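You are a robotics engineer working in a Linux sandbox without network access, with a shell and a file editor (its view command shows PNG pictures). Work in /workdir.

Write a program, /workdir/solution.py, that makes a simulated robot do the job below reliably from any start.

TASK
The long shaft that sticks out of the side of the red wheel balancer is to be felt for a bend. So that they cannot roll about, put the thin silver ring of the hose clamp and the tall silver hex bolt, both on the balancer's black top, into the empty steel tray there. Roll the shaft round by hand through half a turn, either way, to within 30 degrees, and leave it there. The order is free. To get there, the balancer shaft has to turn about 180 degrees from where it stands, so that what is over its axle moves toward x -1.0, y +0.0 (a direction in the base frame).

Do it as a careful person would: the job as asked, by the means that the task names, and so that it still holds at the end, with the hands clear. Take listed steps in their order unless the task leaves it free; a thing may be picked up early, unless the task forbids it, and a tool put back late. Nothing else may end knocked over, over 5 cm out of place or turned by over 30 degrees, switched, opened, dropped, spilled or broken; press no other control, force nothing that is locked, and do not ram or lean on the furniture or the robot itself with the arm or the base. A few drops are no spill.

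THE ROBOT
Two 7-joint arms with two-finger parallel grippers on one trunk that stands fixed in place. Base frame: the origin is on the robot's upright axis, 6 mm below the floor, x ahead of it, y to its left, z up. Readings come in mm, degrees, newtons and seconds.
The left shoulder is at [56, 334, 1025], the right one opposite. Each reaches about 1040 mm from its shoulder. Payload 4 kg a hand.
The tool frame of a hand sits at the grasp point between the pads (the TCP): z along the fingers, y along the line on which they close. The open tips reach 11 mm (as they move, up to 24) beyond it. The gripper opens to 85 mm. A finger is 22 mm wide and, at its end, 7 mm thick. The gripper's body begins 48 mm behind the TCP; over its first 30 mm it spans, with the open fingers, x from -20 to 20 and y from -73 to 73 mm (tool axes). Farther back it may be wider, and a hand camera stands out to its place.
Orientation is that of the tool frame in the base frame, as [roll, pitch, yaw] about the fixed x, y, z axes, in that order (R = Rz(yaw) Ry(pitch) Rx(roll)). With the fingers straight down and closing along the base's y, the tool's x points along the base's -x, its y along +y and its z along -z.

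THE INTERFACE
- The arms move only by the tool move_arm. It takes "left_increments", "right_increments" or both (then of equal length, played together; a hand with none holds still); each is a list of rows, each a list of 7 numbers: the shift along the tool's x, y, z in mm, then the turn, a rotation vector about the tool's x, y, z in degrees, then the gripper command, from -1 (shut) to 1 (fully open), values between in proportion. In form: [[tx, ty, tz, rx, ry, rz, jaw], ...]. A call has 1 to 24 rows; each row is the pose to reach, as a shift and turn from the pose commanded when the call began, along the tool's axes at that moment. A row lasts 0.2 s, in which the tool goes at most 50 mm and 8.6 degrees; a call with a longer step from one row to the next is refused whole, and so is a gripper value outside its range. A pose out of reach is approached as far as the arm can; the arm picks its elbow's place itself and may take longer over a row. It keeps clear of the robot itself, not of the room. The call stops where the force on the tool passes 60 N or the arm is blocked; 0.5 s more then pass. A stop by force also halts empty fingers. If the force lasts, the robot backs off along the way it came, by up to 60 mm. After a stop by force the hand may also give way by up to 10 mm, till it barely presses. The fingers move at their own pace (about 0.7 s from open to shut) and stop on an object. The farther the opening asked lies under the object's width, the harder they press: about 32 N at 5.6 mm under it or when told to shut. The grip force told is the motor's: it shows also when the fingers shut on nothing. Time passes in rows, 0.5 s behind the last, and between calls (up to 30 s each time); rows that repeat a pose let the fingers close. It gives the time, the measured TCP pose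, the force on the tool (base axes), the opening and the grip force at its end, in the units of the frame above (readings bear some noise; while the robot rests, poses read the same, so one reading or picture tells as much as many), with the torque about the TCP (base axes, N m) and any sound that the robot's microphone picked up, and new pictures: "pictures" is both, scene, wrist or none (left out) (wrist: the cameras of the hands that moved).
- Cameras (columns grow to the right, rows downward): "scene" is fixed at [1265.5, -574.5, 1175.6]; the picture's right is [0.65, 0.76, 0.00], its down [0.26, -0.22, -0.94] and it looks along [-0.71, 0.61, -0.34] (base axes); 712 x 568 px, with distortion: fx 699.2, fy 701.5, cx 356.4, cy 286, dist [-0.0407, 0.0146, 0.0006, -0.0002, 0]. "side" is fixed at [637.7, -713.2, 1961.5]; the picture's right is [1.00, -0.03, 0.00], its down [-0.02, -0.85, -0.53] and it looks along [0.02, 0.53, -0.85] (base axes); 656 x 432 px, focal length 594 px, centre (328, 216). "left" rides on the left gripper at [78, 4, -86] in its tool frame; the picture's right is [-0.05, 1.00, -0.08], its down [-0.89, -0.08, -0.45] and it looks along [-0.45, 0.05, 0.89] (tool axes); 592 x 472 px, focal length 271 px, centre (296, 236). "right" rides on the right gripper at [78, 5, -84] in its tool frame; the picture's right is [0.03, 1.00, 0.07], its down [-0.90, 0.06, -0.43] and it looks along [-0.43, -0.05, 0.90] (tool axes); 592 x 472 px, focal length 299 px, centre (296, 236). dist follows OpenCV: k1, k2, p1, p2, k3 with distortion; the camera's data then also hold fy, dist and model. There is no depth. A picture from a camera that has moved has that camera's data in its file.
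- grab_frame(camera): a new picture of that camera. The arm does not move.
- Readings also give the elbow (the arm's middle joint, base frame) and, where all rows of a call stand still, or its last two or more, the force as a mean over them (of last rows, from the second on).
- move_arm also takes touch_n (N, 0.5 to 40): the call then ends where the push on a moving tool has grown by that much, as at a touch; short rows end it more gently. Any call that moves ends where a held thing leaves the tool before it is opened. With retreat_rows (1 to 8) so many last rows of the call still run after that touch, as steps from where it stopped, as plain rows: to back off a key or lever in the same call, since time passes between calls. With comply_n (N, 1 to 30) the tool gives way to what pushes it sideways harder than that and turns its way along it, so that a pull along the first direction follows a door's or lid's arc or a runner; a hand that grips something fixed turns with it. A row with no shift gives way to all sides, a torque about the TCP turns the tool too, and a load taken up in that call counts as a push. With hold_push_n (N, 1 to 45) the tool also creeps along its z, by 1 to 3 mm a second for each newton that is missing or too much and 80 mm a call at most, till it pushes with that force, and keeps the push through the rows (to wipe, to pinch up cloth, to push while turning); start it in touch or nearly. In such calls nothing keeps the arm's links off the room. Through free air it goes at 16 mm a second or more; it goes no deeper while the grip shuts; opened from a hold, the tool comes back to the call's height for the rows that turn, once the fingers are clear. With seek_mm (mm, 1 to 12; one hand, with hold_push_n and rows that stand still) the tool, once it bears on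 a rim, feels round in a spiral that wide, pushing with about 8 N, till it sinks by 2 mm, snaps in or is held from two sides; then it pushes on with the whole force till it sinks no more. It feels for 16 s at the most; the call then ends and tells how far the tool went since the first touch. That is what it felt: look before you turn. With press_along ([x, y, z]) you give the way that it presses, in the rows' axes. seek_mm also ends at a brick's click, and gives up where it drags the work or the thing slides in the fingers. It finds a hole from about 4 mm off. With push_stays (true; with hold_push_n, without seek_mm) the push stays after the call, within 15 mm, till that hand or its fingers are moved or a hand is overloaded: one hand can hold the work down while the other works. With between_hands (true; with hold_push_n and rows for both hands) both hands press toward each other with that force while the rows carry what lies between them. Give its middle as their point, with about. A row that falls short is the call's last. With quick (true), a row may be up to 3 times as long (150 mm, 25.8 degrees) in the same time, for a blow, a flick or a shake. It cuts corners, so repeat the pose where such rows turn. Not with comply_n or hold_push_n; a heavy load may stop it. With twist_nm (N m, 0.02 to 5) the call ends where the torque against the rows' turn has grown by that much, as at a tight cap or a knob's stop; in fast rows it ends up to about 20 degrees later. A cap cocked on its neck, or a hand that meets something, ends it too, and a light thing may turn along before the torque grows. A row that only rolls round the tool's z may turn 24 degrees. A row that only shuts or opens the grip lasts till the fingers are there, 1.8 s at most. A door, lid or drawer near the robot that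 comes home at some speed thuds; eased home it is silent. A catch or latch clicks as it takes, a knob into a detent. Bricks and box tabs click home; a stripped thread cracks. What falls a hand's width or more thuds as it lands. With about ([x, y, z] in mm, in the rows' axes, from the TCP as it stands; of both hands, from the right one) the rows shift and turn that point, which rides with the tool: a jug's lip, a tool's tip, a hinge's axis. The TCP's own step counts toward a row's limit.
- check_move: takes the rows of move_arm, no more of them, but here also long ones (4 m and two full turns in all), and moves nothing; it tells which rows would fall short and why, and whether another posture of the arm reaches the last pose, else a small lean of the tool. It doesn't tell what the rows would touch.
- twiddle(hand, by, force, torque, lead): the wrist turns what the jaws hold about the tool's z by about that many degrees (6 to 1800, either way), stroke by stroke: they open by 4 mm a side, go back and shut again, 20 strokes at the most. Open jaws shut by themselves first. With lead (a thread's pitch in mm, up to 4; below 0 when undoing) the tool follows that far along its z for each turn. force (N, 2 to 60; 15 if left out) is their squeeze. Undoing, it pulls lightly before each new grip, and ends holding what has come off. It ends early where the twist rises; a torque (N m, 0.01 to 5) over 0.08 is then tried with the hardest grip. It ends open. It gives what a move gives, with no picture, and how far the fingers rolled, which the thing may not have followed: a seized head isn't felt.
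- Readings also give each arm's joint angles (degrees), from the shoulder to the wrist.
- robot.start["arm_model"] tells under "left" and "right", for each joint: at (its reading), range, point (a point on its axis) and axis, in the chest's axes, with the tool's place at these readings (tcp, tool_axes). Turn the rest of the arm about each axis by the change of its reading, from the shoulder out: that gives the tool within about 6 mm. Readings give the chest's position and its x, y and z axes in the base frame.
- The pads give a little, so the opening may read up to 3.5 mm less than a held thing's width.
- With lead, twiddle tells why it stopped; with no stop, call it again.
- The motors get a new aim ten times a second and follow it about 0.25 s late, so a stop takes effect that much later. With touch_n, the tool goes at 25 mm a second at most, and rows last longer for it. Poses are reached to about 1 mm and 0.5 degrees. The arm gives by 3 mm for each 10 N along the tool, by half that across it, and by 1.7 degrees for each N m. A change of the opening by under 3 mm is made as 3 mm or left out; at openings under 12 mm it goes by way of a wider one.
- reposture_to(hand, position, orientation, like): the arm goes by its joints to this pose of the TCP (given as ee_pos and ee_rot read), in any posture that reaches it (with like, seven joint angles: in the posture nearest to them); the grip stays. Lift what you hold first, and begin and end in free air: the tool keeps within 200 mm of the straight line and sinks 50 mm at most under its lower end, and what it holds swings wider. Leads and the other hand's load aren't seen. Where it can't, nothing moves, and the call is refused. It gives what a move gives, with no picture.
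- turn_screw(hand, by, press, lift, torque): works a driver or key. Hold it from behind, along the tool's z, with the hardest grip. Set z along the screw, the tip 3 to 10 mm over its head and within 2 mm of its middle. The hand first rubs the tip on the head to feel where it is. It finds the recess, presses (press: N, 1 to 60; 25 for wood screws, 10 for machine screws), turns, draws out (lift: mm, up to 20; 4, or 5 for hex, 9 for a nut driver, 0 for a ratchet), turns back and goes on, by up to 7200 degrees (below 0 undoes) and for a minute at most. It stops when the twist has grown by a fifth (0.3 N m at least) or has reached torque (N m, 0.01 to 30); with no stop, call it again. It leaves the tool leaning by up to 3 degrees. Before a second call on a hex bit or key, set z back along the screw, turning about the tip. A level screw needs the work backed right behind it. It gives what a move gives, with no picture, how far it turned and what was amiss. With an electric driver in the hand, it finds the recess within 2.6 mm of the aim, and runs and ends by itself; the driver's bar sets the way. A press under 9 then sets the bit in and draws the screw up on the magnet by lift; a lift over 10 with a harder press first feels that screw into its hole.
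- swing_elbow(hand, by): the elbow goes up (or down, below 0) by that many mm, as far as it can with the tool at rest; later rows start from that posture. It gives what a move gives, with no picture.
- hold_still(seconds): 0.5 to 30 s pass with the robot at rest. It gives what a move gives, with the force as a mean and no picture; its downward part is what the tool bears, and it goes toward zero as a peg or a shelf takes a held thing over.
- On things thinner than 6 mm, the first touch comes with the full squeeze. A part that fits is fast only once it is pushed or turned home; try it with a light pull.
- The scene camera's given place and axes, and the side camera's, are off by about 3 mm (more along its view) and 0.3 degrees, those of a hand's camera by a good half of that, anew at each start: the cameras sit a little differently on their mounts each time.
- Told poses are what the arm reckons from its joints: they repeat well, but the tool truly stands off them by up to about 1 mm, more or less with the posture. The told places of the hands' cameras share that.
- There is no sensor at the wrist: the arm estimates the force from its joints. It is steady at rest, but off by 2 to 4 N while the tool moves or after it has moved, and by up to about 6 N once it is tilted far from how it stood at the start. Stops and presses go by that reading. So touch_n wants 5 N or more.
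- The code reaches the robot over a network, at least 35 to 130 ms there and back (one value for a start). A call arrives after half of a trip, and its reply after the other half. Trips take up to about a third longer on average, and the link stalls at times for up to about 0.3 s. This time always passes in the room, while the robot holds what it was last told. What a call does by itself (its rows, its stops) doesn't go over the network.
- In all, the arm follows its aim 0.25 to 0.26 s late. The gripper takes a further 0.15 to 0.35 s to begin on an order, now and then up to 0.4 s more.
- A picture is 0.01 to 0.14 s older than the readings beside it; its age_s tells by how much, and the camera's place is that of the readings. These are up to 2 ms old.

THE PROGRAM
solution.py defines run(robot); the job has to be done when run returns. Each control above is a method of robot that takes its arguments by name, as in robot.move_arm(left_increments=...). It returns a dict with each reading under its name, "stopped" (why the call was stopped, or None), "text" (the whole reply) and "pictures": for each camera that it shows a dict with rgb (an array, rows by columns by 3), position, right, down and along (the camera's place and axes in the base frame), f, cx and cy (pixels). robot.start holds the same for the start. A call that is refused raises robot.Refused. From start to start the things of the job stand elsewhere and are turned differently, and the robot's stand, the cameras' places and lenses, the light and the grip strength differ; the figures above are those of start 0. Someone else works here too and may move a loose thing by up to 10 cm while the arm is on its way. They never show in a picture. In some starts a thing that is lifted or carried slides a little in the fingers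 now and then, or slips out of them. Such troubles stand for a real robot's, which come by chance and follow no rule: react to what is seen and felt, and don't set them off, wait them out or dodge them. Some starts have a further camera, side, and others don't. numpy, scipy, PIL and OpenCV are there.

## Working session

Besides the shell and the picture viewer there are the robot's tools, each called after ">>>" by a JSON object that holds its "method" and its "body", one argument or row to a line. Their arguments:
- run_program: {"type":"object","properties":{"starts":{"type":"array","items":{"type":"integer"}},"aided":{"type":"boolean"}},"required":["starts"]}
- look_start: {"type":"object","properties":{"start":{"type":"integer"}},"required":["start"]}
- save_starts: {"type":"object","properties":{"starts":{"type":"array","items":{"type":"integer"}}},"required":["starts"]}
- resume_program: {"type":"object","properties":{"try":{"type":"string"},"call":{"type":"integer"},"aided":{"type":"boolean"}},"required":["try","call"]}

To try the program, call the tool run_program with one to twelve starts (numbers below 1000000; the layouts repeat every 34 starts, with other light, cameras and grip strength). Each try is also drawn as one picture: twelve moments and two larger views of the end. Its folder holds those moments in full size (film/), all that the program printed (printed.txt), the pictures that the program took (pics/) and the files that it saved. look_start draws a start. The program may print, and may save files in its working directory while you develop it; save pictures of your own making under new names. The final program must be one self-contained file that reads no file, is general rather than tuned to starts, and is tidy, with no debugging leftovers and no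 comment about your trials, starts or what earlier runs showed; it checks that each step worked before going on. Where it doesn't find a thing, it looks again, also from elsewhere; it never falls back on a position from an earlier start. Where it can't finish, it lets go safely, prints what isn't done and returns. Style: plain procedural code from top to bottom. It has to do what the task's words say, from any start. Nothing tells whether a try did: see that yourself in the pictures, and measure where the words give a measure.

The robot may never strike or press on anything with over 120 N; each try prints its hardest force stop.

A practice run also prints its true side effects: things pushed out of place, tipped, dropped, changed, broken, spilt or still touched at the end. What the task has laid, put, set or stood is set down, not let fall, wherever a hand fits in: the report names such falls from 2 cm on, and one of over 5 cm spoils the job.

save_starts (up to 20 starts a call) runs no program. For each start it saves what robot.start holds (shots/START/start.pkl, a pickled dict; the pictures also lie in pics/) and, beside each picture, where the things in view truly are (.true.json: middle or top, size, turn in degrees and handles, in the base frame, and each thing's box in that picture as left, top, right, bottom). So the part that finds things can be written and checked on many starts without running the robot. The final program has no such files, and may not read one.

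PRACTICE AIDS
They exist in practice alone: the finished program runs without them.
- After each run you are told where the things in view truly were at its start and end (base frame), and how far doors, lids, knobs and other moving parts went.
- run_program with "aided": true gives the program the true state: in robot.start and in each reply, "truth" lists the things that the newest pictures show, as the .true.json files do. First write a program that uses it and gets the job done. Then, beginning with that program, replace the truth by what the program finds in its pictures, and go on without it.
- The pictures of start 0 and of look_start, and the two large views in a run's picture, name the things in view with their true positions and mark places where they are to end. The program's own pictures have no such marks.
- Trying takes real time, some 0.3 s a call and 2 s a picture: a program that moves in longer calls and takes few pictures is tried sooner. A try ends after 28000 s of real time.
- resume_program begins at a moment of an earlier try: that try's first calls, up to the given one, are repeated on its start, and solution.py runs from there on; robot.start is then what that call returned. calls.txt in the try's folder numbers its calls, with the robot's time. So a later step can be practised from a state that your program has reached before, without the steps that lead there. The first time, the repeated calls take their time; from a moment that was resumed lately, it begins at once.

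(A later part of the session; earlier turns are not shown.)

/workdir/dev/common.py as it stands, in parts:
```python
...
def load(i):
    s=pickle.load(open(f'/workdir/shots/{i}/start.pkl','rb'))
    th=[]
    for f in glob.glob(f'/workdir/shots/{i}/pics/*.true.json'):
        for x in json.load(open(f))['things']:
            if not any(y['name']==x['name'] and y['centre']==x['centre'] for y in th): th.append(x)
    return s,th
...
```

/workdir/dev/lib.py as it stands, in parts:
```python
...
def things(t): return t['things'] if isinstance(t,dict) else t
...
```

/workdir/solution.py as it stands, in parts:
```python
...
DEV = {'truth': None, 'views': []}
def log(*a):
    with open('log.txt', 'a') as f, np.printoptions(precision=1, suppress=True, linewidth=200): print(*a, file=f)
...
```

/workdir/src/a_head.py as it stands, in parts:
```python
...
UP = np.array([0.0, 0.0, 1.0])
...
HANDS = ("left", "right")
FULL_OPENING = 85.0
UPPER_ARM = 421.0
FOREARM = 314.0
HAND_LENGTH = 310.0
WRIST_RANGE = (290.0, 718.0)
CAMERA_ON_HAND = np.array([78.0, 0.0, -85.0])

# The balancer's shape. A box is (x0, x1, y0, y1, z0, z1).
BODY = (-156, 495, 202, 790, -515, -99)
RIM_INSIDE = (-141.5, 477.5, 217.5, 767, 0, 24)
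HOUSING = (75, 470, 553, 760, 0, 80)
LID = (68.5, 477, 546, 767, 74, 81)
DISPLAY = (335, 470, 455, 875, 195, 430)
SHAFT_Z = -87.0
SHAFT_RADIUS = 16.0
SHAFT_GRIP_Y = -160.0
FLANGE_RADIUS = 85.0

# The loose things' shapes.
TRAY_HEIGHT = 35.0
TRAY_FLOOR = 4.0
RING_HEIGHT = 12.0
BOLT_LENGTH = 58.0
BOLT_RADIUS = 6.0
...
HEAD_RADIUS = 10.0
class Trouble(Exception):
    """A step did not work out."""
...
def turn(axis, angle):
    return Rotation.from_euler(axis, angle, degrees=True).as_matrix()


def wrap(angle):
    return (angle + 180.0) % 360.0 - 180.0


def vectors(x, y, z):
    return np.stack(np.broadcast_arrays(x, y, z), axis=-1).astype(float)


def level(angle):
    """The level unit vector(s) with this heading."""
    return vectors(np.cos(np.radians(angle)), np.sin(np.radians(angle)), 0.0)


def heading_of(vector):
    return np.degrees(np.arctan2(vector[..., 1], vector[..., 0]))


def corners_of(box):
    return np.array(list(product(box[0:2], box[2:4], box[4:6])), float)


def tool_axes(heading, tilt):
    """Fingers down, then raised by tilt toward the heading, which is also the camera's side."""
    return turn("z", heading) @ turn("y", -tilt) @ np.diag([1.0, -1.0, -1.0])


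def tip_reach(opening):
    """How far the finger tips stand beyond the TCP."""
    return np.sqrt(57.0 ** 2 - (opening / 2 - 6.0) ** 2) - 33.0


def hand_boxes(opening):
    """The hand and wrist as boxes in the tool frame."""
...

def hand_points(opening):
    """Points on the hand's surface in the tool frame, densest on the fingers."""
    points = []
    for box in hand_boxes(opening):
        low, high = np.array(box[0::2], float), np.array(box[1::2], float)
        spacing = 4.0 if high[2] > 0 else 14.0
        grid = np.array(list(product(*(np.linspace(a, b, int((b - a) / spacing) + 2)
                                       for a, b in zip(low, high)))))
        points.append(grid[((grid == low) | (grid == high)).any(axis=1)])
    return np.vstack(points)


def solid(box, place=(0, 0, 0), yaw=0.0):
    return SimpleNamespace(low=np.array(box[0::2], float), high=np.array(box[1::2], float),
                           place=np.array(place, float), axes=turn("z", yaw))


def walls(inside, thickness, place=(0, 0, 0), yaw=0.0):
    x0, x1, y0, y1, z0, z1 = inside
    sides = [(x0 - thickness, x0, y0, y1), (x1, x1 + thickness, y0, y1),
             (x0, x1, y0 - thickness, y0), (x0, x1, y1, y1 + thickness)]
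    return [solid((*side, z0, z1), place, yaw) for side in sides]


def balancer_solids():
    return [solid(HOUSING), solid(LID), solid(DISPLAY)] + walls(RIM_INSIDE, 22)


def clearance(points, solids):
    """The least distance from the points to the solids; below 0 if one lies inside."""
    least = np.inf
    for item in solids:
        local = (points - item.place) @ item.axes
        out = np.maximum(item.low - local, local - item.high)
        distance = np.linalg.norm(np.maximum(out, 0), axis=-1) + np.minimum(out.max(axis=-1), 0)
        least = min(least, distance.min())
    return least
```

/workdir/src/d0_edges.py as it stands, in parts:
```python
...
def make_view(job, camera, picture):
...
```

```bash
cd /workdir && cp -r src src_old && python3 - <<'E'
import re
p='src/a_head.py'; s=open(p).read()
s=s.replace('''CAMERA_ON_HAND = np.array([78.0, 0.0, -85.0])
''','''CAMERA_ON_HAND = np.array([78.0, 0.0, -85.0])
BEST_SIGHT = np.array([-0.24, 0.0, 0.97])
''')
s=s.replace('''SHAFT_Z = -87.0
''','''FLANGE = (-85, 85, -25, 202, -172, 8)
SHAFT = (-16, 16, -249, -25, -103, -71)
SHAFT_Z = -87.0
''')
s=s.replace('''FLANGE_RADIUS = 85.0
''','''FLANGE_RADIUS = 85.0
STROKE = 46.0
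''')
s=s.replace('''# The loose things' shapes.
''','''# The loose things.
RING, BOLT = "hose clamp", "bolt"
''')
s=s.replace('''def corners_of(box):''','''def angle_between(first, second):
    return np.degrees(np.arccos(np.clip(first @ second / np.sqrt((first @ first) * (second @ second)), -1, 1)))


def corners_of(box):''')
s=s.replace('''def hand_points(opening):
    """Points on the hand's surface in the tool frame, densest on the fingers."""
    points = []
    for box in hand_boxes(opening):
        low, high = np.array(box[0::2], float), np.array(box[1::2], float)
        spacing = 4.0 if high[2] > 0 else 14.0
        grid = np.array(list(product(*(np.linspace(a, b, int((b - a) / spacing) + 2)
                                       for a, b in zip(low, high)))))
        points.append(grid[((grid == low) | (grid == high)).any(axis=1)])
    return np.vstack(points)
''','''def surface_points(box, spacing):
    low, high = np.array(box[0::2], float), np.array(box[1::2], float)
    steps = (np.linspace(a, b, int((b - a) / spacing) + 2) for a, b in zip(low, high))
    grid = vectors(*np.meshgrid(*steps)).reshape(-1, 3)
    return grid[((grid == low) | (grid == high)).any(axis=1)]


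def hand_points(opening):
    """Points on the hand's surface in the tool frame, densest on the fingers."""
    return np.vstack([surface_points(box, 4 if box[5] > 0 else 14) for box in hand_boxes(opening)])
''')
s=s.replace("return [solid(HOUSING), solid(LID), solid(DISPLAY)] + walls(RIM_INSIDE, 22)","return [solid(box) for box in (HOUSING, LID, DISPLAY, FLANGE, SHAFT)] + walls(RIM_INSIDE, 22)")
s=s.replace('''def clearance(points, solids):''','''def thing_box(thing):
    if thing.name == RING:
        return -thing.radius, thing.radius + 8, -thing.radius, thing.radius, 0, RING_HEIGHT
    if thing.upright:
        return -HEAD_RADIUS, HEAD_RADIUS, -HEAD_RADIUS, HEAD_RADIUS, 0, BOLT_LENGTH
    return -BOLT_LENGTH / 2, BOLT_LENGTH / 2, -HEAD_RADIUS, HEAD_RADIUS, 0, 2 * HEAD_RADIUS


def obstacles(job, besides=None):
    """All that the hand must keep clear of, besides the thing that it handles."""
    solids, tray = balancer_solids(), job.tray
    if tray:
        x, y = tray.length / 2 - 2, tray.width / 2 - 2
        solids += walls((-x, x, -y, y, 0, tray.height), 3, tray.place, tray.yaw)
    return solids + [solid(thing_box(thing), thing.place, thing.yaw)
                     for thing in job.things.values() if thing and thing is not besides]


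def clearance(points, solids):''')
s=s.rstrip('\n')+'''


def swept(body, poses):
    """The points of a body that rides with the tool, at all these poses."""
    return np.vstack([place + body @ axes.T for place, axes in poses])


def between(start, end, shares):
    """The poses at these shares of the straight way from one pose to another."""
    swing = Rotation.from_matrix(end[1] @ start[1].T).as_rotvec()
    return [(start[0] + share * (end[0] - start[0]), Rotation.from_rotvec(share * swing).as_matrix() @ start[1])
            for share in shares]


'''
open(p,'w').write(s)
E
cat > src/b_move.py <<'E'
# ---------------------------------------------------------------- moving

def tool_pose(job, hand):
    axes = turn("xyz", job.reading[hand + "_ee_rot"])
    return (job.reading[hand + "_ee_pos"] - job.origin) @ job.axes, job.axes.T @ axes


def grip_width(job, hand):
    return job.reading[hand + "_gripper_width"]


def shoulder(job, hand):
    start = job.robot.start
    return (np.add(start["chest position"], start["arm_model"][hand]["point"][1]) - job.origin) @ job.axes


def nearest_hand(job, place):
    return min(HANDS, key=lambda hand: np.linalg.norm(shoulder(job, hand) - place))


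def high_elbow(job, hand, place, axes):
    """Where the elbow stands for this pose when it is as high as it can be."""
    way = place - HAND_LENGTH * axes[:, 2] - shoulder(job, hand)
    span = np.linalg.norm(way)
    along = min((UPPER_ARM ** 2 - FOREARM ** 2 + span ** 2) / (2 * span), UPPER_ARM)
    across = UP - way * way[2] / span ** 2
    return (shoulder(job, hand) + along * way / span
            + np.sqrt(UPPER_ARM ** 2 - along ** 2) * across / np.linalg.norm(across))


def awkwardness(job, hand, place, axes):
    """A cost for a pose near the end of the arm's reach, or with a straight wrist. Infinite if out of reach."""
    wrist = place - HAND_LENGTH * axes[:, 2]
    span = np.linalg.norm(wrist - shoulder(job, hand))
    spare = min(span - WRIST_RANGE[0], WRIST_RANGE[1] - span)
    if spare < 0:
        return np.inf
    bend = angle_between(wrist - high_elbow(job, hand, place, axes), axes[:, 2])
    return max(50 - spare, 0) / 10 + max(35 - bend, 0) / 3


def raise_elbow(job, hand):
    """The elbow drifts down in the course of straight moves; bring it back up."""
    sag = high_elbow(job, hand, *tool_pose(job, hand))[2] + job.origin[2] - job.reading[hand + "_elbow"][2]
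    if sag > 25:
        with suppress(job.robot.Refused):
            job.reading = job.robot.swing_elbow(hand=hand, by=float(sag - 5))


def follow(job, hand, poses, **options):
    """Play the poses as rows. Returns why the arm stopped early, or None."""
    jaw = 2 * job.opening[hand] / FULL_OPENING - 1
    base_place, base_axes = tool_pose(job, hand)
    for first in range(0, len(poses), 24):
        part = poses[first:first + 24]
        rows = [[*((place - base_place) @ base_axes),
                 *Rotation.from_matrix(base_axes.T @ axes).as_rotvec(degrees=True), jaw]
                for place, axes in part]
        options[hand + "_increments"] = np.round(rows, 4).tolist()
        job.reading = job.robot.move_arm(**options)
        if job.reading["stopped"]:
            return job.reading["stopped"]
        base_place, base_axes = part[-1]
    return None


def eased(rows):
    """Shares of a way that start and end softly, in steps of at most 1 / rows."""
    count = int(rows * np.pi / 2) + 2
    return (1 - np.cos(np.pi * np.arange(1, count + 1) / count)) / 2


def is_at(job, hand, place, axes):
    reached, reached_axes = tool_pose(job, hand)
    return np.linalg.norm(reached - place) < 3 and np.abs(reached_axes - axes).max() < 0.03


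def move(job, hand, place, axes, step=45.0):
    """Go straight to a pose through free air, and check the arrival."""
    for _ in range(3):
        start = tool_pose(job, hand)
        swing = np.degrees(Rotation.from_matrix(axes @ start[1].T).magnitude())
        shares = eased(max(np.linalg.norm(place - start[0]) / step, swing / 8))
        stopped = follow(job, hand, between(start, (place, axes), shares))
        if stopped:
            raise Trouble(f"the {hand} arm {stopped}")
        if is_at(job, hand, place, axes):
            return
    raise Trouble(f"the {hand} arm falls short of its aim")


def travel(job, hand, place, axes, load=None):
    """Go to a pose, rising and drawing back on the way as far as it takes to pass clear of everything."""
    ends = [tool_pose(job, hand), (place, axes)]
    body = hand_points(max(job.opening[hand], grip_width(job, hand)))
    if load:
        body = np.vstack([body, load.in_hand])
    margins = [(item, min(clearance(swept(body, ends), [item]) - 3, 12)) for item in obstacles(job, load)]
    for farthest, lowest in product((np.inf, 180), (-np.inf, 85, 105, 130, 170)):
        corners = [(vectors(min(at[0], farthest), at[1], max(at[2], lowest)), turned) for at, turned in ends]
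        legs = zip([ends[0], *corners], [*corners, ends[1]], (4, 25, 4))
        way = swept(body, [pose for *leg, count in legs for pose in between(*leg, np.linspace(0, 1, count))])
        if all(clearance(way, [item]) >= margin for item, margin in margins):
            for pose in [*corners, ends[1]]:
                if not is_at(job, hand, *pose):
                    move(job, hand, *pose, step=25 if load else 45)
            return
    raise Trouble(f"the {hand} hand finds no clear way")


def lower_to_touch(job, hand, depth, step=1.5):
    """Sink slowly by at most this depth. Tells whether something was touched."""
    place, axes = tool_pose(job, hand)
    poses = [(place - sunk * UP, axes) for sunk in np.linspace(0, depth, int(depth / step) + 2)[1:]]
    return follow(job, hand, poses, touch_n=6) is not None


def set_opening(job, hand, opening):
    job.opening[hand] = opening
    follow(job, hand, [tool_pose(job, hand)] * 3)


def rise(job, hand, height, farthest=np.inf):
    """Go up to this height if the hand is lower, and back toward the front if it is farther in than that."""
    place, axes = tool_pose(job, hand)
    aim = vectors(min(place[0], farthest), place[1], max(place[2], height))
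    if not is_at(job, hand, aim, axes):
        move(job, hand, aim, axes, step=25)


def park(job, hand):
    """Bring the hand high up before its own shoulder, with the elbow up and the wrist unwound."""
    place = shoulder(job, hand) + np.array([380.0, 0.0, 50.0]) @ job.axes
    axes = tool_axes(0, 10)
    if is_at(job, hand, place, job.axes.T @ axes):
        return
    try:
        job.reading = job.robot.reposture_to(
            hand=hand, position=(job.axes @ place + job.origin).tolist(),
            orientation=Rotation.from_matrix(axes).as_euler("xyz", degrees=True).tolist(),
            like=[0.0, 25.0, 0.0, 95.0, 0.0, 50.0, 0.0])
    except job.robot.Refused:
        move(job, hand, place, job.axes.T @ axes)
    if job.reading["stopped"]:
        raise Trouble(f"the {hand} arm {job.reading['stopped']}")


def withdraw(job, hand):
    """Take the empty hand up from the work, open it and park it."""
    with suppress(Trouble):
        rise(job, hand, 95)
        job.opening[hand] = FULL_OPENING
        rise(job, hand, 200, farthest=150)
    park(job, hand)


def take_turn(job, hand):
    """Get the other arm out of this one's way, and unwind this one if its joints are twisted."""
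    withdraw(job, HANDS[1 - HANDS.index(hand)])
    if np.abs(job.reading[hand + "_joint angles"][2:5:2]).max() > 100:
        withdraw(job, hand)
    return hand


E
cat > src/c_look.py <<'E'
# ---------------------------------------------------------------- taking pictures

def look(job, camera):
    return make_view(job, camera, job.robot.grab_frame(camera=camera)["pictures"][camera])


def look_at(job, hand, target, eye):
    """Picture the target from as near to this eye point as reach and room allow."""
    bearing = heading_of(eye - shoulder(job, hand))
    options = []
    for swing, tilt in product(range(-90, 91, 15), range(-32, 71, 6)):
        axes = tool_axes(bearing + swing, tilt)
        for shift in range(-275, 126, 25):
            shifted = eye + shift * level(bearing)
            askew = angle_between(target - shifted, axes @ BEST_SIGHT)
            if askew < 21:
                pose = shifted - axes @ CAMERA_ON_HAND, axes
                options.append((awkwardness(job, hand, *pose) + abs(shift) / 15 + abs(swing) / 10 + askew / 3, pose))
    body, solids = hand_points(job.opening[hand]), obstacles(job)
    for cost, pose in sorted(options, key=lambda option: option[0]):
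        if cost < np.inf and clearance(swept(body, [pose]), solids) > 25:
            take_turn(job, hand)
            travel(job, hand, *pose)
            raise_elbow(job, hand)
            return [look(job, hand)]
    return []


def survey(job, targets, height=300):
    """Picture these parts of the top from above."""
    hand = nearest_hand(job, vectors(100, 480, 0))
    return [view for x, y in targets for view in look_at(job, hand, vectors(x, y, 0), vectors(x, y, height))]


def look_closely(job, hand, place):
    """Picture a place from three sides."""
    axes = turn("z", heading_of(place - shoulder(job, hand)))
    return [view for eye in ((-20, 70, 220), (-70, 0, 220), (-20, -70, 220))
            for view in look_at(job, hand, place, place + axes @ eye)]


E
cat > src/d_stub.py <<'E'
FRONT_ROW = ((-70, 300), (-70, 500), (-70, 700))
WHOLE_TOP = FRONT_ROW + ((20, 620), (140, 470), (270, 400), (140, 290))
def tget(n): return [x for x in DEV['truth'] if n in x['name']][0]
def tloc(x):
    job=DEV['job']; p=(np.array(x['centre'])-job.origin)@job.axes; p[2]=0
    return p, x['yaw']-heading_of(job.axes[:,0])
def find_balancer(job):
    [look(job, c) for c in ('left', 'right', 'scene')]
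    a=np.array(tget('shaft')['axis']); job.axes=turn('z',heading_of(a)+90); job.origin=np.array(tget('shaft')['pivot'])+[0,0,87]
def find_tray(job, views):
    x=tget('tray'); p,yaw=tloc(x); return SimpleNamespace(place=p,yaw=yaw,length=x['size'][0],width=x['size'][1],height=x['size'][2])
def find_thing(job,views,name,near=None):
    x=tget(name); p,yaw=tloc(x)
    if name=='bolt': return SimpleNamespace(name=name,place=p,yaw=yaw,upright=x['tilt']<30)
    return SimpleNamespace(name=name,place=p-4*level(yaw),yaw=yaw,radius=x['size'][1]/2)
def clutter(*a): return 0
def has_moved(view,thing):
    if not hasattr(thing,'name'): return np.linalg.norm(thing.place-find_tray(0,0).place)>8
    return np.linalg.norm(thing.place-find_thing(0,0,thing.name).place)>5
def find_shaft(views): return solid(SHAFT)
def measure_roll(*a): return None

E
cat > src/e_handle.py <<'E'
# ---------------------------------------------------------------- putting things away

def in_tray(tray, thing):
    if not (tray and thing):
        return False
    x, y, _ = np.abs((thing.place - tray.place) @ turn("z", tray.yaw))
    return x < tray.length / 2 and y < tray.width / 2


def low_grip(point, heading, tilt, width, opening, cost):
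    """A grip on a flat thing: the pads' lowest corners end level with the point, just behind it."""
    axes = tool_axes(heading, tilt)
    corner = point - np.interp(tilt, (0, 15, 30, 55), (11, 9, 6, 2)) * level(heading)
    return SimpleNamespace(place=corner - axes @ (-11, 0, tip_reach(width)), axes=axes, heading=heading,
                           tilt=tilt, width=width, opening=opening, way_out=UP, low=True, cost=cost)


def possible_grips(thing, bearing):
    grips = []
    tilts = range(0, 66, 5)
    if thing.name == RING:
        screw = vectors(thing.radius + 8, np.linspace(-11, 11, 12), 0) @ turn("z", thing.yaw).T
        for heading in bearing + np.arange(-95, 96, 5):
            beside = screw[np.abs(screw @ level(heading)) < 17] @ level(heading + 90)
            near, far = beside.min(initial=-thing.radius), beside.max(initial=thing.radius)
            middle = thing.place + (near + far) / 2 * level(heading + 90)
            screw_cost = 2 * abs(level(thing.yaw) @ level(heading + 90)) + (far - near) / 2 - thing.radius
            grips += [low_grip(middle, heading, tilt, 2 * thing.radius, round(far - near) + 16, screw_cost)
                      for tilt in tilts]
    elif thing.upright:
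        for heading, tilt, (opening, cost) in product(bearing + np.arange(-90, 91, 5), tilts, ((40, 0), (26, 6))):
            axes = tool_axes(heading, tilt)
            pads = thing.place + np.interp(tilt, (30, 55), (38, 44)) * UP
            grips.append(SimpleNamespace(place=pads - 8 * axes[:, 2], axes=axes, heading=heading, tilt=tilt,
                                         width=2 * BOLT_RADIUS, opening=opening, way_out=-axes[:, 2],
                                         low=False, cost=cost))
    else:
        for quarter, askew, tilt in product(range(4), (-12, 0, 12), tilts):
            heading = thing.yaw + 90 * quarter + askew
            width, opening, cost = (BOLT_LENGTH, 78, 6) if quarter % 2 else (2 * BOLT_RADIUS, 34, 0)
            if abs(wrap(heading - bearing)) < 105:
                grips.append(low_grip(thing.place, heading, tilt, width, opening, cost + abs(askew) / 3))
    return grips


def choose_grip(job, hand, thing, grips, views):
    """The grip in easy reach that leaves the most room round the hand, or None."""
    bearing = heading_of(thing.place - shoulder(job, hand))
    solids = obstacles(job, thing)
    bodies = {opening: hand_points(opening) for opening in {grip.opening for grip in grips}}
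    for grip in grips:
        swing = abs(wrap(grip.heading - bearing))
        grip.cost += (max(awkwardness(job, hand, grip.place + lift * UP, grip.axes) for lift in (0, 70))
                      + abs(grip.tilt - 5) / 10 + swing / 40 + swing * grip.tilt / 500
                      + 6 * sum(abs(wrap(grip.heading - heading)) < 25 for heading in job.tried[thing.name]))
    best, best_merit = None, -np.inf
    for grip in sorted(grips, key=lambda grip: grip.cost):
        if 12 - grip.cost <= best_merit:
            break
        body = swept(bodies[grip.opening], [(grip.place, grip.axes)])
        room = min(clearance(body + shift, solids) for shift in (0, 25 * grip.way_out, 50 * grip.way_out, 70 * UP))
        if room > 3:
            merit = min(room, 12) - grip.cost - clutter(views, body[body[:, 2] < 18], thing)
            if merit > best_merit:
                best, best_merit = grip, merit
    return best


def slide_clear(job, hand, ring, views):
    """Draw the ring out of a tight corner with the tips of the shut fingers."""
    solids = obstacles(job, ring)
    top = ring.place + RING_HEIGHT * UP
    bearing = heading_of(top - shoulder(job, hand))
    presses = [low_grip(top + 7 * level(heading), heading, tilt, 0, 0, 0)
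               for heading, tilt in product(bearing + np.arange(-90, 91, 10), range(10, 66, 10))]
    press = choose_grip(job, hand, ring, presses, views)
    if not press:
        raise Trouble(f"the {RING} is out of reach")
    options = []
    for shift in 35 * level(np.arange(0, 360, 15)):
        way = [(press.place + share * shift, press.axes) for share in np.linspace(0, 1, 18)]
        if clearance(swept(hand_points(0), way[::4]), solids) > 3 and clearance(top + shift / 3, solids) > ring.radius:
            ground = ring.place + shift + ring.radius * level(np.arange(0, 360, 10))
            options.append((min(clearance(top + shift, solids), 70) - 2 * clutter(views, ground, ring)
                            - 2 * awkwardness(job, hand, *way[-1]), way))
    if not options:
        raise Trouble(f"the {RING} is hemmed in")
    way = max(options, key=lambda option: option[0])[1]
    set_opening(job, hand, 0)
    travel(job, hand, press.place + 70 * UP, press.axes)
    if lower_to_touch(job, hand, 58, step=5) or not lower_to_touch(job, hand, 20):
        raise Trouble(f"the fingers did not come down on the {RING}")
    sunk = tool_pose(job, hand)[0] - press.place - 0.5 * UP
    follow(job, hand, [(place + sunk, axes) for place, axes in way], touch_n=20)
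    rise(job, hand, 110)
    set_opening(job, hand, FULL_OPENING)


def plan_setting_down(job, hand, thing, grip):
    """A roomy spot on the tray's floor, and the tool pose that stands the gripped thing on it."""
    tray, solids = job.tray, obstacles(job, thing)
    body = hand_points(grip.opening)
    options = []
    for along, across, swing in product((-0.22, -0.11, 0, 0.11, 0.22), (-0.12, 0, 0.12), range(-60, 61, 20)):
        spot = tray.place + turn("z", tray.yaw) @ (along * tray.length, across * tray.width, TRAY_FLOOR)
        axes = tool_axes(heading_of(spot - shoulder(job, hand)) + swing, grip.tilt)
        place = spot + axes @ grip.axes.T @ (grip.place - thing.place)
        cost = max(awkwardness(job, hand, place + lift * UP, axes) for lift in (0, 70))
        room = min(clearance(swept(body, [(place, axes)]), solids), clearance(spot, solids) - 30)
        if cost < np.inf and room > 3:
            merit = min(room, 22) - cost / 2 - abs(swing) / 20 + 20 * abs(along)
            options.append((merit - np.linalg.norm(spot - thing.place) / 200, spot, place, axes))
    if not options:
        raise Trouble(f"there is no room for the {thing.name} in the tray")
    return max(options, key=lambda option: option[0])[1:]


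def holds(job, hand):
    """Whether something keeps the fingers from closing as far as they were asked to."""
    return grip_width(job, hand) > job.opening[hand] + 2.5


def check_hold(job, hand, thing):
    if not holds(job, hand):
        raise Trouble(f"the {thing.name} is not in the fingers")


def pick_up(job, hand, thing, grip):
    set_opening(job, hand, grip.opening)
    travel(job, hand, grip.place + 60 * grip.way_out, grip.axes)
    if has_moved(look(job, hand), thing):
        raise Trouble(f"the {thing.name} is no longer where it was")
    job.tried[thing.name].append(grip.heading)
    if grip.low:
        growth = (tip_reach(grip.width) - tip_reach(grip.opening)) * -grip.axes[2, 2]
        if (lower_to_touch(job, hand, 44, step=5) or not lower_to_touch(job, hand, 26 + growth)
                or tool_pose(job, hand)[0][2] > grip.place[2] - growth + 6):
            raise Trouble(f"the fingers did not come down beside the {thing.name}")
        felt = tool_pose(job, hand)[0][2] + growth - grip.place[2]
        thing.place[2] += felt
        grip.place[2] += felt + 1.5
        move(job, hand, grip.place + 2 * UP, grip.axes, step=5)
        move(job, hand, grip.place, grip.axes, step=5)
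    elif follow(job, hand, between(tool_pose(job, hand), (grip.place, grip.axes), eased(12)), touch_n=8):
        raise Trouble(f"the fingers did not come down beside the {thing.name}")
    set_opening(job, hand, max(grip.width - 10, 0))
    check_hold(job, hand, thing)
    outside = thing.place + surface_points(thing_box(thing), 8) @ turn("z", thing.yaw).T
    thing.in_hand = (outside - grip.place) @ grip.axes


def carry_to_tray(job, hand, thing, grip):
    """Carry the held thing just over the tray's wall and lower it to the floor. Returns its spot."""
    spot, place, axes = plan_setting_down(job, hand, thing, grip)
    lift = job.tray.height + 14
    move(job, hand, grip.place + lift * UP, grip.axes, step=15)
    check_hold(job, hand, thing)
    travel(job, hand, place + (lift - TRAY_FLOOR) * UP, axes, load=thing)
    check_hold(job, hand, thing)
    if has_moved(look(job, hand), job.tray):
        raise Trouble("the tray is no longer where it was")
    if lower_to_touch(job, hand, lift - 22, step=4) or not lower_to_touch(job, hand, 30):
        raise Trouble(f"the {thing.name} did not come down on the tray's floor")
    return spot


def put_back(job, hand, thing, grip):
    """Lower the held thing to where it was taken from or, failing that, to what is under it."""
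    with suppress(Trouble):
        height = grip.place[2] + job.tray.height + 14
        rise(job, hand, height)
        travel(job, hand, vectors(*grip.place[:2], height), grip.axes, load=thing)
    lower_to_touch(job, hand, tool_pose(job, hand)[0][2], step=2)


def put_away(job, name):
    hand = nearest_hand(job, job.things[name].place)
    for _ in range(3):
        expected = job.things[name].place
        views = look_closely(job, hand, expected)
        thing = find_thing(job, views, name, near=expected)
        if not thing:
            raise Trouble(f"the {name} is no longer where it was")
        job.things[name] = thing
        if in_tray(job.tray, thing):
            return
        if np.linalg.norm(thing.place - expected) > 45:
            continue
        grip = choose_grip(job, hand, thing, possible_grips(thing, heading_of(expected - shoulder(job, hand))), views)
        if grip:
            break
        if name == RING:
            slide_clear(job, hand, thing, views)
    else:
        raise Trouble(f"there is no room to grip the {name}")
    log('#', name, vars(grip))
    pick_up(job, hand, thing, grip)
    try:
        thing.place = carry_to_tray(job, hand, thing, grip)
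    except Trouble:
        if holds(job, hand):
            put_back(job, hand, thing, grip)
        raise
    finally:
        set_opening(job, hand, grip.opening)
    rise(job, hand, 105)
    set_opening(job, hand, FULL_OPENING)
    if not in_tray(job.tray, find_thing(job, look_closely(job, hand, thing.place), name, near=thing.place)):
        raise Trouble(f"the {name} is not seen in the tray")


def take_stock(job, attempt):
    """Find the tray and both things, from other places at each attempt. Returns the names of those not in the tray."""
    offset = min(attempt, 1) * 35 * level(130 * attempt)[:2]
    views = survey(job, WHOLE_TOP + offset)
    job.tray = find_tray(job, views)
    if not job.tray:
        raise Trouble("the tray is not seen")
    job.things = {name: find_thing(job, views, name) for name in (RING, BOLT)}
    return [name for name, thing in job.things.items() if not in_tray(job.tray, thing)]


def put_things_away(job):
    """Go on until both things have been seen in the tray. Returns the names of those that are not."""
    loose, failures = [RING, BOLT], []
    for attempt in range(8):
        try:
            loose = take_stock(job, attempt)
            for name in sorted(loose, key=failures.count):
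                if job.things[name]:
                    failures.append(name)
                    put_away(job, name)
                    loose.remove(failures.pop())
        except Trouble as trouble:
            print(f"Looking again, since {trouble}.")
            for hand in HANDS:
                withdraw(job, hand)
        if not loose:
            break
    return loose


E
cat > src/f_shaft.py <<'E'
# ---------------------------------------------------------------- rolling the shaft

def look_at_shaft(job, hand):
    """Picture the flange's face and the shaft from two sides, and park the hand again."""
    withdraw(job, hand)
    views = [view for eye in ((30, -200, 120), (-120, -180, 90))
             for view in look_at(job, hand, vectors(0, -30, SHAFT_Z), vectors(*eye))]
    withdraw(job, hand)
    return views


def shaft_pose(shaft, tilt, lean, back=-5.0):
    """The tool pose on the shaft, or this far back from it, with the wrist leaning to the front."""
    axes = shaft.axes @ turn("y", -lean) @ tool_axes(-90, tilt)
    return shaft.place + shaft.axes @ (0, SHAFT_GRIP_Y, SHAFT_Z) - back * axes[:, 2], axes


def plan_strokes(job, shaft):
    """The hand, its tilt along the shaft and its first lean that keep the arm at ease all through a stroke."""
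    options = []
    for hand, tilt, first in product(HANDS, range(-20, 36, 5), (0, 10, 20)):
        cost = max(awkwardness(job, hand, *shaft_pose(shaft, tilt, lean, back))
                   for lean, back in product(np.linspace(first, first + STROKE, 9), (-5, 50)))
        options.append((cost + first / 6 - tilt / 30, hand, tilt, first))
    cost, hand, tilt, first = min(options)
    if cost == np.inf:
        raise Trouble("the shaft is out of reach")
    return hand, tilt, first


def stroke(job, shaft, angle):
    """Grip the shaft from above, roll its top toward the front by this angle, and let go."""
    hand, tilt, first = plan_strokes(job, shaft)
    begin = first + max(-angle, 0)
    job.opening[hand] = 60
    travel(job, hand, *shaft_pose(shaft, tilt, begin, 60))
    raise_elbow(job, hand)
    try:
        if follow(job, hand, between(tool_pose(job, hand), shaft_pose(shaft, tilt, begin), eased(12)), touch_n=10):
            raise Trouble("the fingers did not come down beside the shaft")
        set_opening(job, hand, 0)
        if abs(grip_width(job, hand) - 2 * SHAFT_RADIUS) > 6:
            raise Trouble("the shaft is not in the fingers")
        before = tool_pose(job, hand)[1]
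        stopped = follow(job, hand, [shaft_pose(shaft, tilt, begin + share * angle) for share in eased(abs(angle) / 5)])
        job.rolled -= Rotation.from_matrix(tool_pose(job, hand)[1] @ before.T).as_rotvec(degrees=True)[1]
        if stopped:
            raise Trouble(f"the {hand} arm {stopped}")
    finally:
        set_opening(job, hand, 60)
        place, axes = tool_pose(job, hand)
        move(job, hand, place - 65 * axes[:, 2], axes, step=15)


def roll_shaft(job):
    """Roll the shaft stroke by stroke until the marks on its flange show half a turn. Tells whether they do."""
    hand = take_turn(job, plan_strokes(job, solid(SHAFT))[0])
    log('#', plan_strokes(job, solid(SHAFT)))
    first_views = look_at_shaft(job, hand)
    shaft = find_shaft(first_views)
    for _ in range(4):
        missing = 180 - job.rolled
        count = int(np.ceil(abs(missing) / STROKE))
        try:
            for _ in range(count):
                stroke(job, shaft, missing / count)
        except Trouble as trouble:
            print(f"Looking again, since {trouble}.")
        views = look_at_shaft(job, hand)
        seen = measure_roll(shaft, first_views, views, job.rolled)
        log('# rolled', job.rolled, seen)
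        if seen is not None:
            job.rolled = seen
        if abs(job.rolled - 180) < 12:
            return True
    return False


E
cat > src/g_run.py <<'E'
def run(robot):
    job = SimpleNamespace(robot=robot, reading=robot.start, origin=np.zeros(3), axes=np.eye(3),
                          opening=dict.fromkeys(HANDS, FULL_OPENING), tray=None, things={},
                          tried={RING: [], BOLT: []}, rolled=0.0)
    for hand in HANDS:
        park(job, hand)
    find_balancer(job)
    loose = put_things_away(job)
    if loose: print(loose)
    if not roll_shaft(job): print('not rolled')
E
cat > dev/B.sh <<'E'
cd /workdir; cat src/{a_head,b_move,c_look,d0_edges,$1,e_handle,f_shaft,g_run,z_dev}.py > solution.py; python3 -m py_compile solution.py
E
bash dev/B.sh d_stub
```

```text
(no output)
```

>>> {"method": "run_program", "body": {
  "starts": [70,75,84,92,97],
  "aided": true
}}

```text
start 70: the program ran to its end; ended at 248 s after 118 calls; force stops 0; side effects: none; picture: runs/008_start70/film.png
truly, at the start (base frame, mm): hose clamp middle [605.0, -413.0, 770.0], turned -177.0 degrees; parts tray middle [453.0, -535.0, 782.0], turned 38.0 degrees; M12 x 50 hex bolt middle [784.0, -616.0, 793.0], turned 172.0 degrees; balancer shaft middle [208.0, -834.0, 677.0], turned to -0.0 degrees (shut 0.0, open 360.0); wheel weight middle [496.0, -343.0, 771.0], turned -31.0 degrees; wheel weight middle [623.0, -238.0, 770.0], turned -38.0 degrees; pin punch middle [503.0, -698.0, 770.0], turned 13.0 degrees; wheel weight middle [588.0, -292.0, 770.0], turned -37.0 degrees; wheel weight middle [554.0, -319.0, 770.0], turned -51.0 degrees
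truly, at the end (base frame, mm): hose clamp middle [504.0, -516.0, 774.0], turned -173.0 degrees; parts tray middle [453.0, -535.0, 782.0], turned 38.0 degrees; M12 x 50 hex bolt middle [422.0, -584.0, 797.0], turned 162.0 degrees; balancer shaft middle [208.0, -834.0, 677.0], turned to 175.9 degrees (shut 0.0, open 360.0); wheel weight middle [496.0, -343.0, 771.0], turned -31.0 degrees; wheel weight middle [554.0, -319.0, 770.0], turned -51.0 degrees; wheel weight middle [588.0, -292.0, 770.0], turned -37.0 degrees; wheel weight middle [623.0, -238.0, 770.0], turned -38.0 degrees
truly, parts that move: balancer shaft turns from 0 (shut) to 360 (open) degrees: -0 at the start, -0 to 175.9 on the way, 175.9 at the end; balancer calibrate button slides from 0 (shut) to 4 (open) mm: -0 at the start, -0 to -0 on the way, -0 at the end; balancer spin button slides from 0 (shut) to 4 (open) mm: -0 at the start, -0 to -0 on the way, -0 at the end; balancer mode switch turns from 0 (shut) to 90 (open) degrees: -0 at the start, -0 to -0 on the way, -0 at the end; balancer power switch turns from 0 (shut) to 90 (open) degrees: 0 at the start, 0 to 0 on the way, 0 at the end

start 75: the program ran to its end; ended at 547 s after 315 calls; force stops 0; side effects: apron was pushed out of place; apron is still touched; pressed on crane with the arm or base; picture: runs/008_start75/film.png
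truly, at the start (base frame, mm): hose clamp middle [690.0, 655.0, 763.0], turned -179.0 degrees; parts tray middle [649.0, 329.0, 776.0], turned 98.0 degrees; M12 x 50 hex bolt middle [841.0, 390.0, 786.0], turned -142.0 degrees; balancer shaft middle [679.0, -92.0, 670.0], turned to -0.0 degrees (shut 0.0, open 360.0); wheel weight middle [572.0, 488.0, 764.0], turned 7.0 degrees; wheel weight middle [577.0, 538.0, 764.0], turned -8.0 degrees; wheel weight middle [561.0, 588.0, 764.0], turned 4.0 degrees; wheel weight middle [568.0, 633.0, 764.0], turned 3.0 degrees
truly, at the end (base frame, mm): hose clamp middle [638.0, 385.0, 768.0], turned -156.0 degrees; parts tray middle [649.0, 329.0, 776.0], turned 98.0 degrees; M12 x 50 hex bolt middle [795.0, 415.0, 765.0], turned -116.0 degrees; balancer shaft middle [679.0, -92.0, 670.0], turned to 176.4 degrees (shut 0.0, open 360.0); wheel weight middle [572.0, 488.0, 764.0], turned 7.0 degrees; wheel weight middle [577.0, 538.0, 764.0], turned -8.0 degrees; wheel weight middle [561.0, 588.0, 764.0], turned 4.0 degrees
truly, parts that move: balancer shaft turns from 0 (shut) to 360 (open) degrees: -0 at the start, -0 to 176.4 on the way, 176.4 at the end; balancer calibrate button slides from 0 (shut) to 4 (open) mm: -0 at the start, -0 to -0 on the way, -0 at the end; balancer spin button slides from 0 (shut) to 4 (open) mm: -0 at the start, -0 to -0 on the way, -0 at the end; balancer mode switch turns from 0 (shut) to 90 (open) degrees: 0 at the start, 0 to 0 on the way, 0 at the end; balancer power switch turns from 0 (shut) to 90 (open) degrees: -0 at the start, -0 to -0 on the way, -0 at the end
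Looking again, since the left arm stopped in row 7 (left hand): the held thing left the tool; the commanded pose is now the measured one.
Looking again, since the left arm stopped in row 7 (left hand): the held thing left the tool; the commanded pose is now the measured one.
Looking again, since the fingers did not come down beside the bolt.
Looking again, since the fingers did not come down beside the bolt.
Looking again, since the fingers did not come down beside the bolt.
Looking again, since the fingers did not come down beside the bolt.
Looking again, since the fingers did not come down beside the bolt.
Looking again, since the fingers did not come down beside the bolt.
['bolt']

start 84: the program ran to its end; ended at 313 s after 157 calls; force stops 0; side effects: none; picture: runs/008_start84/film.png
truly, at the start (base frame, mm): hose clamp middle [710.0, 285.0, 768.0], turned -83.0 degrees; parts tray middle [686.0, 134.0, 778.0], turned -171.0 degrees; M12 x 50 hex bolt middle [964.0, 100.0, 791.0], turned -163.0 degrees; balancer shaft middle [743.0, -321.0, 675.0], turned to -0.0 degrees (shut 0.0, open 360.0); wheel weight middle [623.0, 240.0, 768.0], turned 9.0 degrees; wheel weight middle [638.0, 290.0, 768.0], turned -4.0 degrees; wheel weight middle [631.0, 334.0, 768.0], turned 10.0 degrees; wheel weight middle [639.0, 385.0, 768.0], turned 2.0 degrees
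truly, at the end (base frame, mm): hose clamp middle [630.0, 118.0, 771.0], turned -94.0 degrees; parts tray middle [686.0, 134.0, 778.0], turned -171.0 degrees; M12 x 50 hex bolt middle [742.0, 124.0, 794.0], turned 159.0 degrees; balancer shaft middle [743.0, -321.0, 675.0], turned to 177.6 degrees (shut 0.0, open 360.0); wheel weight middle [631.0, 334.0, 768.0], turned 10.0 degrees; wheel weight middle [638.0, 290.0, 768.0], turned -4.0 degrees; wheel weight middle [639.0, 385.0, 768.0], turned 2.0 degrees; wheel weight middle [623.0, 240.0, 768.0], turned 9.0 degrees
truly, parts that move: balancer shaft turns from 0 (shut) to 360 (open) degrees: -0 at the start, -0 to 177.6 on the way, 177.6 at the end; balancer calibrate button slides from 0 (shut) to 4 (open) mm: -0 at the start, -0 to -0 on the way, -0 at the end; balancer mode switch turns from 0 (shut) to 90 (open) degrees: -0 at the start, -0 to -0 on the way, -0 at the end; balancer spin button slides from 0 (shut) to 4 (open) mm: -0 at the start, -0 to -0 on the way, -0 at the end; balancer power switch turns from 0 (shut) to 90 (open) degrees: 0 at the start, 0 to 0 on the way, 0 at the end
Looking again, since the hose clamp is not in the fingers.

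start 92: the program crashed; ended at 139 s after 78 calls; force stops 0; side effects: apron is still touched; picture: runs/008_start92/film.png
truly, at the start (base frame, mm): hose clamp middle [757.0, 289.0, 771.0], turned -1.0 degrees; parts tray middle [609.0, 300.0, 782.0], turned 87.0 degrees; M12 x 50 hex bolt middle [927.0, 266.0, 794.0], turned -35.0 degrees; balancer shaft middle [559.0, -153.0, 679.0], turned to -0.0 degrees (shut 0.0, open 360.0); wheel weight middle [536.0, 479.0, 772.0], turned -1.0 degrees; wheel weight middle [566.0, 531.0, 773.0], turned -17.0 degrees; wheel weight middle [555.0, 583.0, 772.0], turned -3.0 degrees; wheel weight middle [578.0, 621.0, 772.0], turned -7.0 degrees; pin punch middle [734.0, 130.0, 771.0], turned 5.0 degrees
truly, at the end (base frame, mm): hose clamp middle [628.0, 246.0, 775.0], turned -45.0 degrees; parts tray middle [609.0, 300.0, 782.0], turned 87.0 degrees; M12 x 50 hex bolt middle [630.0, 346.0, 798.0], turned -60.0 degrees; balancer shaft middle [559.0, -153.0, 679.0], turned to -0.0 degrees (shut 0.0, open 360.0); wheel weight middle [536.0, 479.0, 772.0], turned -1.0 degrees; wheel weight middle [566.0, 531.0, 773.0], turned -17.0 degrees; wheel weight middle [555.0, 583.0, 772.0], turned -3.0 degrees; wheel weight middle [578.0, 621.0, 772.0], turned -7.0 degrees
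truly, parts that move: balancer shaft turns from 0 (shut) to 360 (open) degrees: -0 at the start, -0 to -0 on the way, -0 at the end; balancer calibrate button slides from 0 (shut) to 4 (open) mm: -0 at the start, -0 to -0 on the way, -0 at the end; balancer spin button slides from 0 (shut) to 4 (open) mm: -0 at the start, -0 to -0 on the way, -0 at the end; balancer mode switch turns from 0 (shut) to 90 (open) degrees: 0 at the start, 0 to 0 on the way, 0 at the end
Traceback (most recent call last):
  File "solution.py", line 851, in run
    try: _run(_Spy(robot))
         ~~~~^^^^^^^^^^^^^
  File "solution.py", line 812, in run
    if not roll_shaft(job): print('not rolled')
           ~~~~~~~~~~^^^^^
  File "solution.py", line 783, in roll_shaft
    first_views = look_at_shaft(job, hand)
  File "solution.py", line 731, in look_at_shaft
    for view in look_at(job, hand, vectors(0, -30, SHAFT_Z), vectors(*eye))]
                ~~~~~~~^^^^^^^^^^^^^^^^^^^^^^^^^^^^^^^^^^^^^^^^^^^^^^^^^^^^
  File "solution.py", line 369, in look_at
    travel(job, hand, *pose)
    ~~~~~~^^^^^^^^^^^^^^^^^^
  File "solution.py", line 288, in travel
    move(job, hand, *pose, step=25 if load else 45)
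    ~~~~^^^^^^^^^^^^^^^^^^^^^^^^^^^^^^^^^^^^^^^^^^^
  File "solution.py", line 268, in move
    raise Trouble(f"the {hand} arm {stopped}")
<run_path>.Trouble: the right arm stopped in row 20 (right hand): the arm was blocked (upper arm on something outside); the commanded pose is now the measured one

start 97: the program ran to its end; ended at 294 s after 122 calls; force stops 0; side effects: none; picture: runs/008_start97/film.png
truly, at the start (base frame, mm): hose clamp middle [560.0, 376.0, 761.0], turned 33.0 degrees; parts tray middle [717.0, 32.0, 771.0], turned 106.0 degrees; M12 x 50 hex bolt middle [816.0, 158.0, 784.0], turned -49.0 degrees; balancer shaft middle [729.0, -366.0, 668.0], turned to -0.0 degrees (shut 0.0, open 360.0); wheel weight middle [630.0, 193.0, 761.0], turned 4.0 degrees; wheel weight middle [629.0, 246.0, 761.0], turned -7.0 degrees; wheel weight middle [615.0, 287.0, 762.0], turned 11.0 degrees; wheel weight middle [615.0, 334.0, 761.0], turned 2.0 degrees
truly, at the end (base frame, mm): hose clamp middle [703.0, 86.0, 765.0], turned 78.0 degrees; parts tray middle [717.0, 32.0, 771.0], turned 106.0 degrees; M12 x 50 hex bolt middle [731.0, -17.0, 787.0], turned -166.0 degrees; balancer shaft middle [729.0, -366.0, 668.0], turned to 176.2 degrees (shut 0.0, open 360.0); wheel weight middle [615.0, 334.0, 761.0], turned 2.0 degrees; wheel weight middle [615.0, 287.0, 762.0], turned 11.0 degrees; wheel weight middle [629.0, 246.0, 761.0], turned -7.0 degrees; wheel weight middle [630.0, 193.0, 761.0], turned 4.0 degrees
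truly, parts that move: balancer shaft turns from 0 (shut) to 360 (open) degrees: -0 at the start, -0 to 176.2 on the way, 176.2 at the end; balancer calibrate button slides from 0 (shut) to 4 (open) mm: -0 at the start, -0 to -0 on the way, -0 at the end; balancer mode switch turns from 0 (shut) to 90 (open) degrees: 0 at the start, 0 to 0 on the way, 0 at the end; balancer spin button slides from 0 (shut) to 4 (open) mm: -0 at the start, -0 to -0 on the way, -0 at the end; balancer power switch turns from 0 (shut) to 90 (open) degrees: -0 at the start, -0 to -0 on the way, -0 at the end
```

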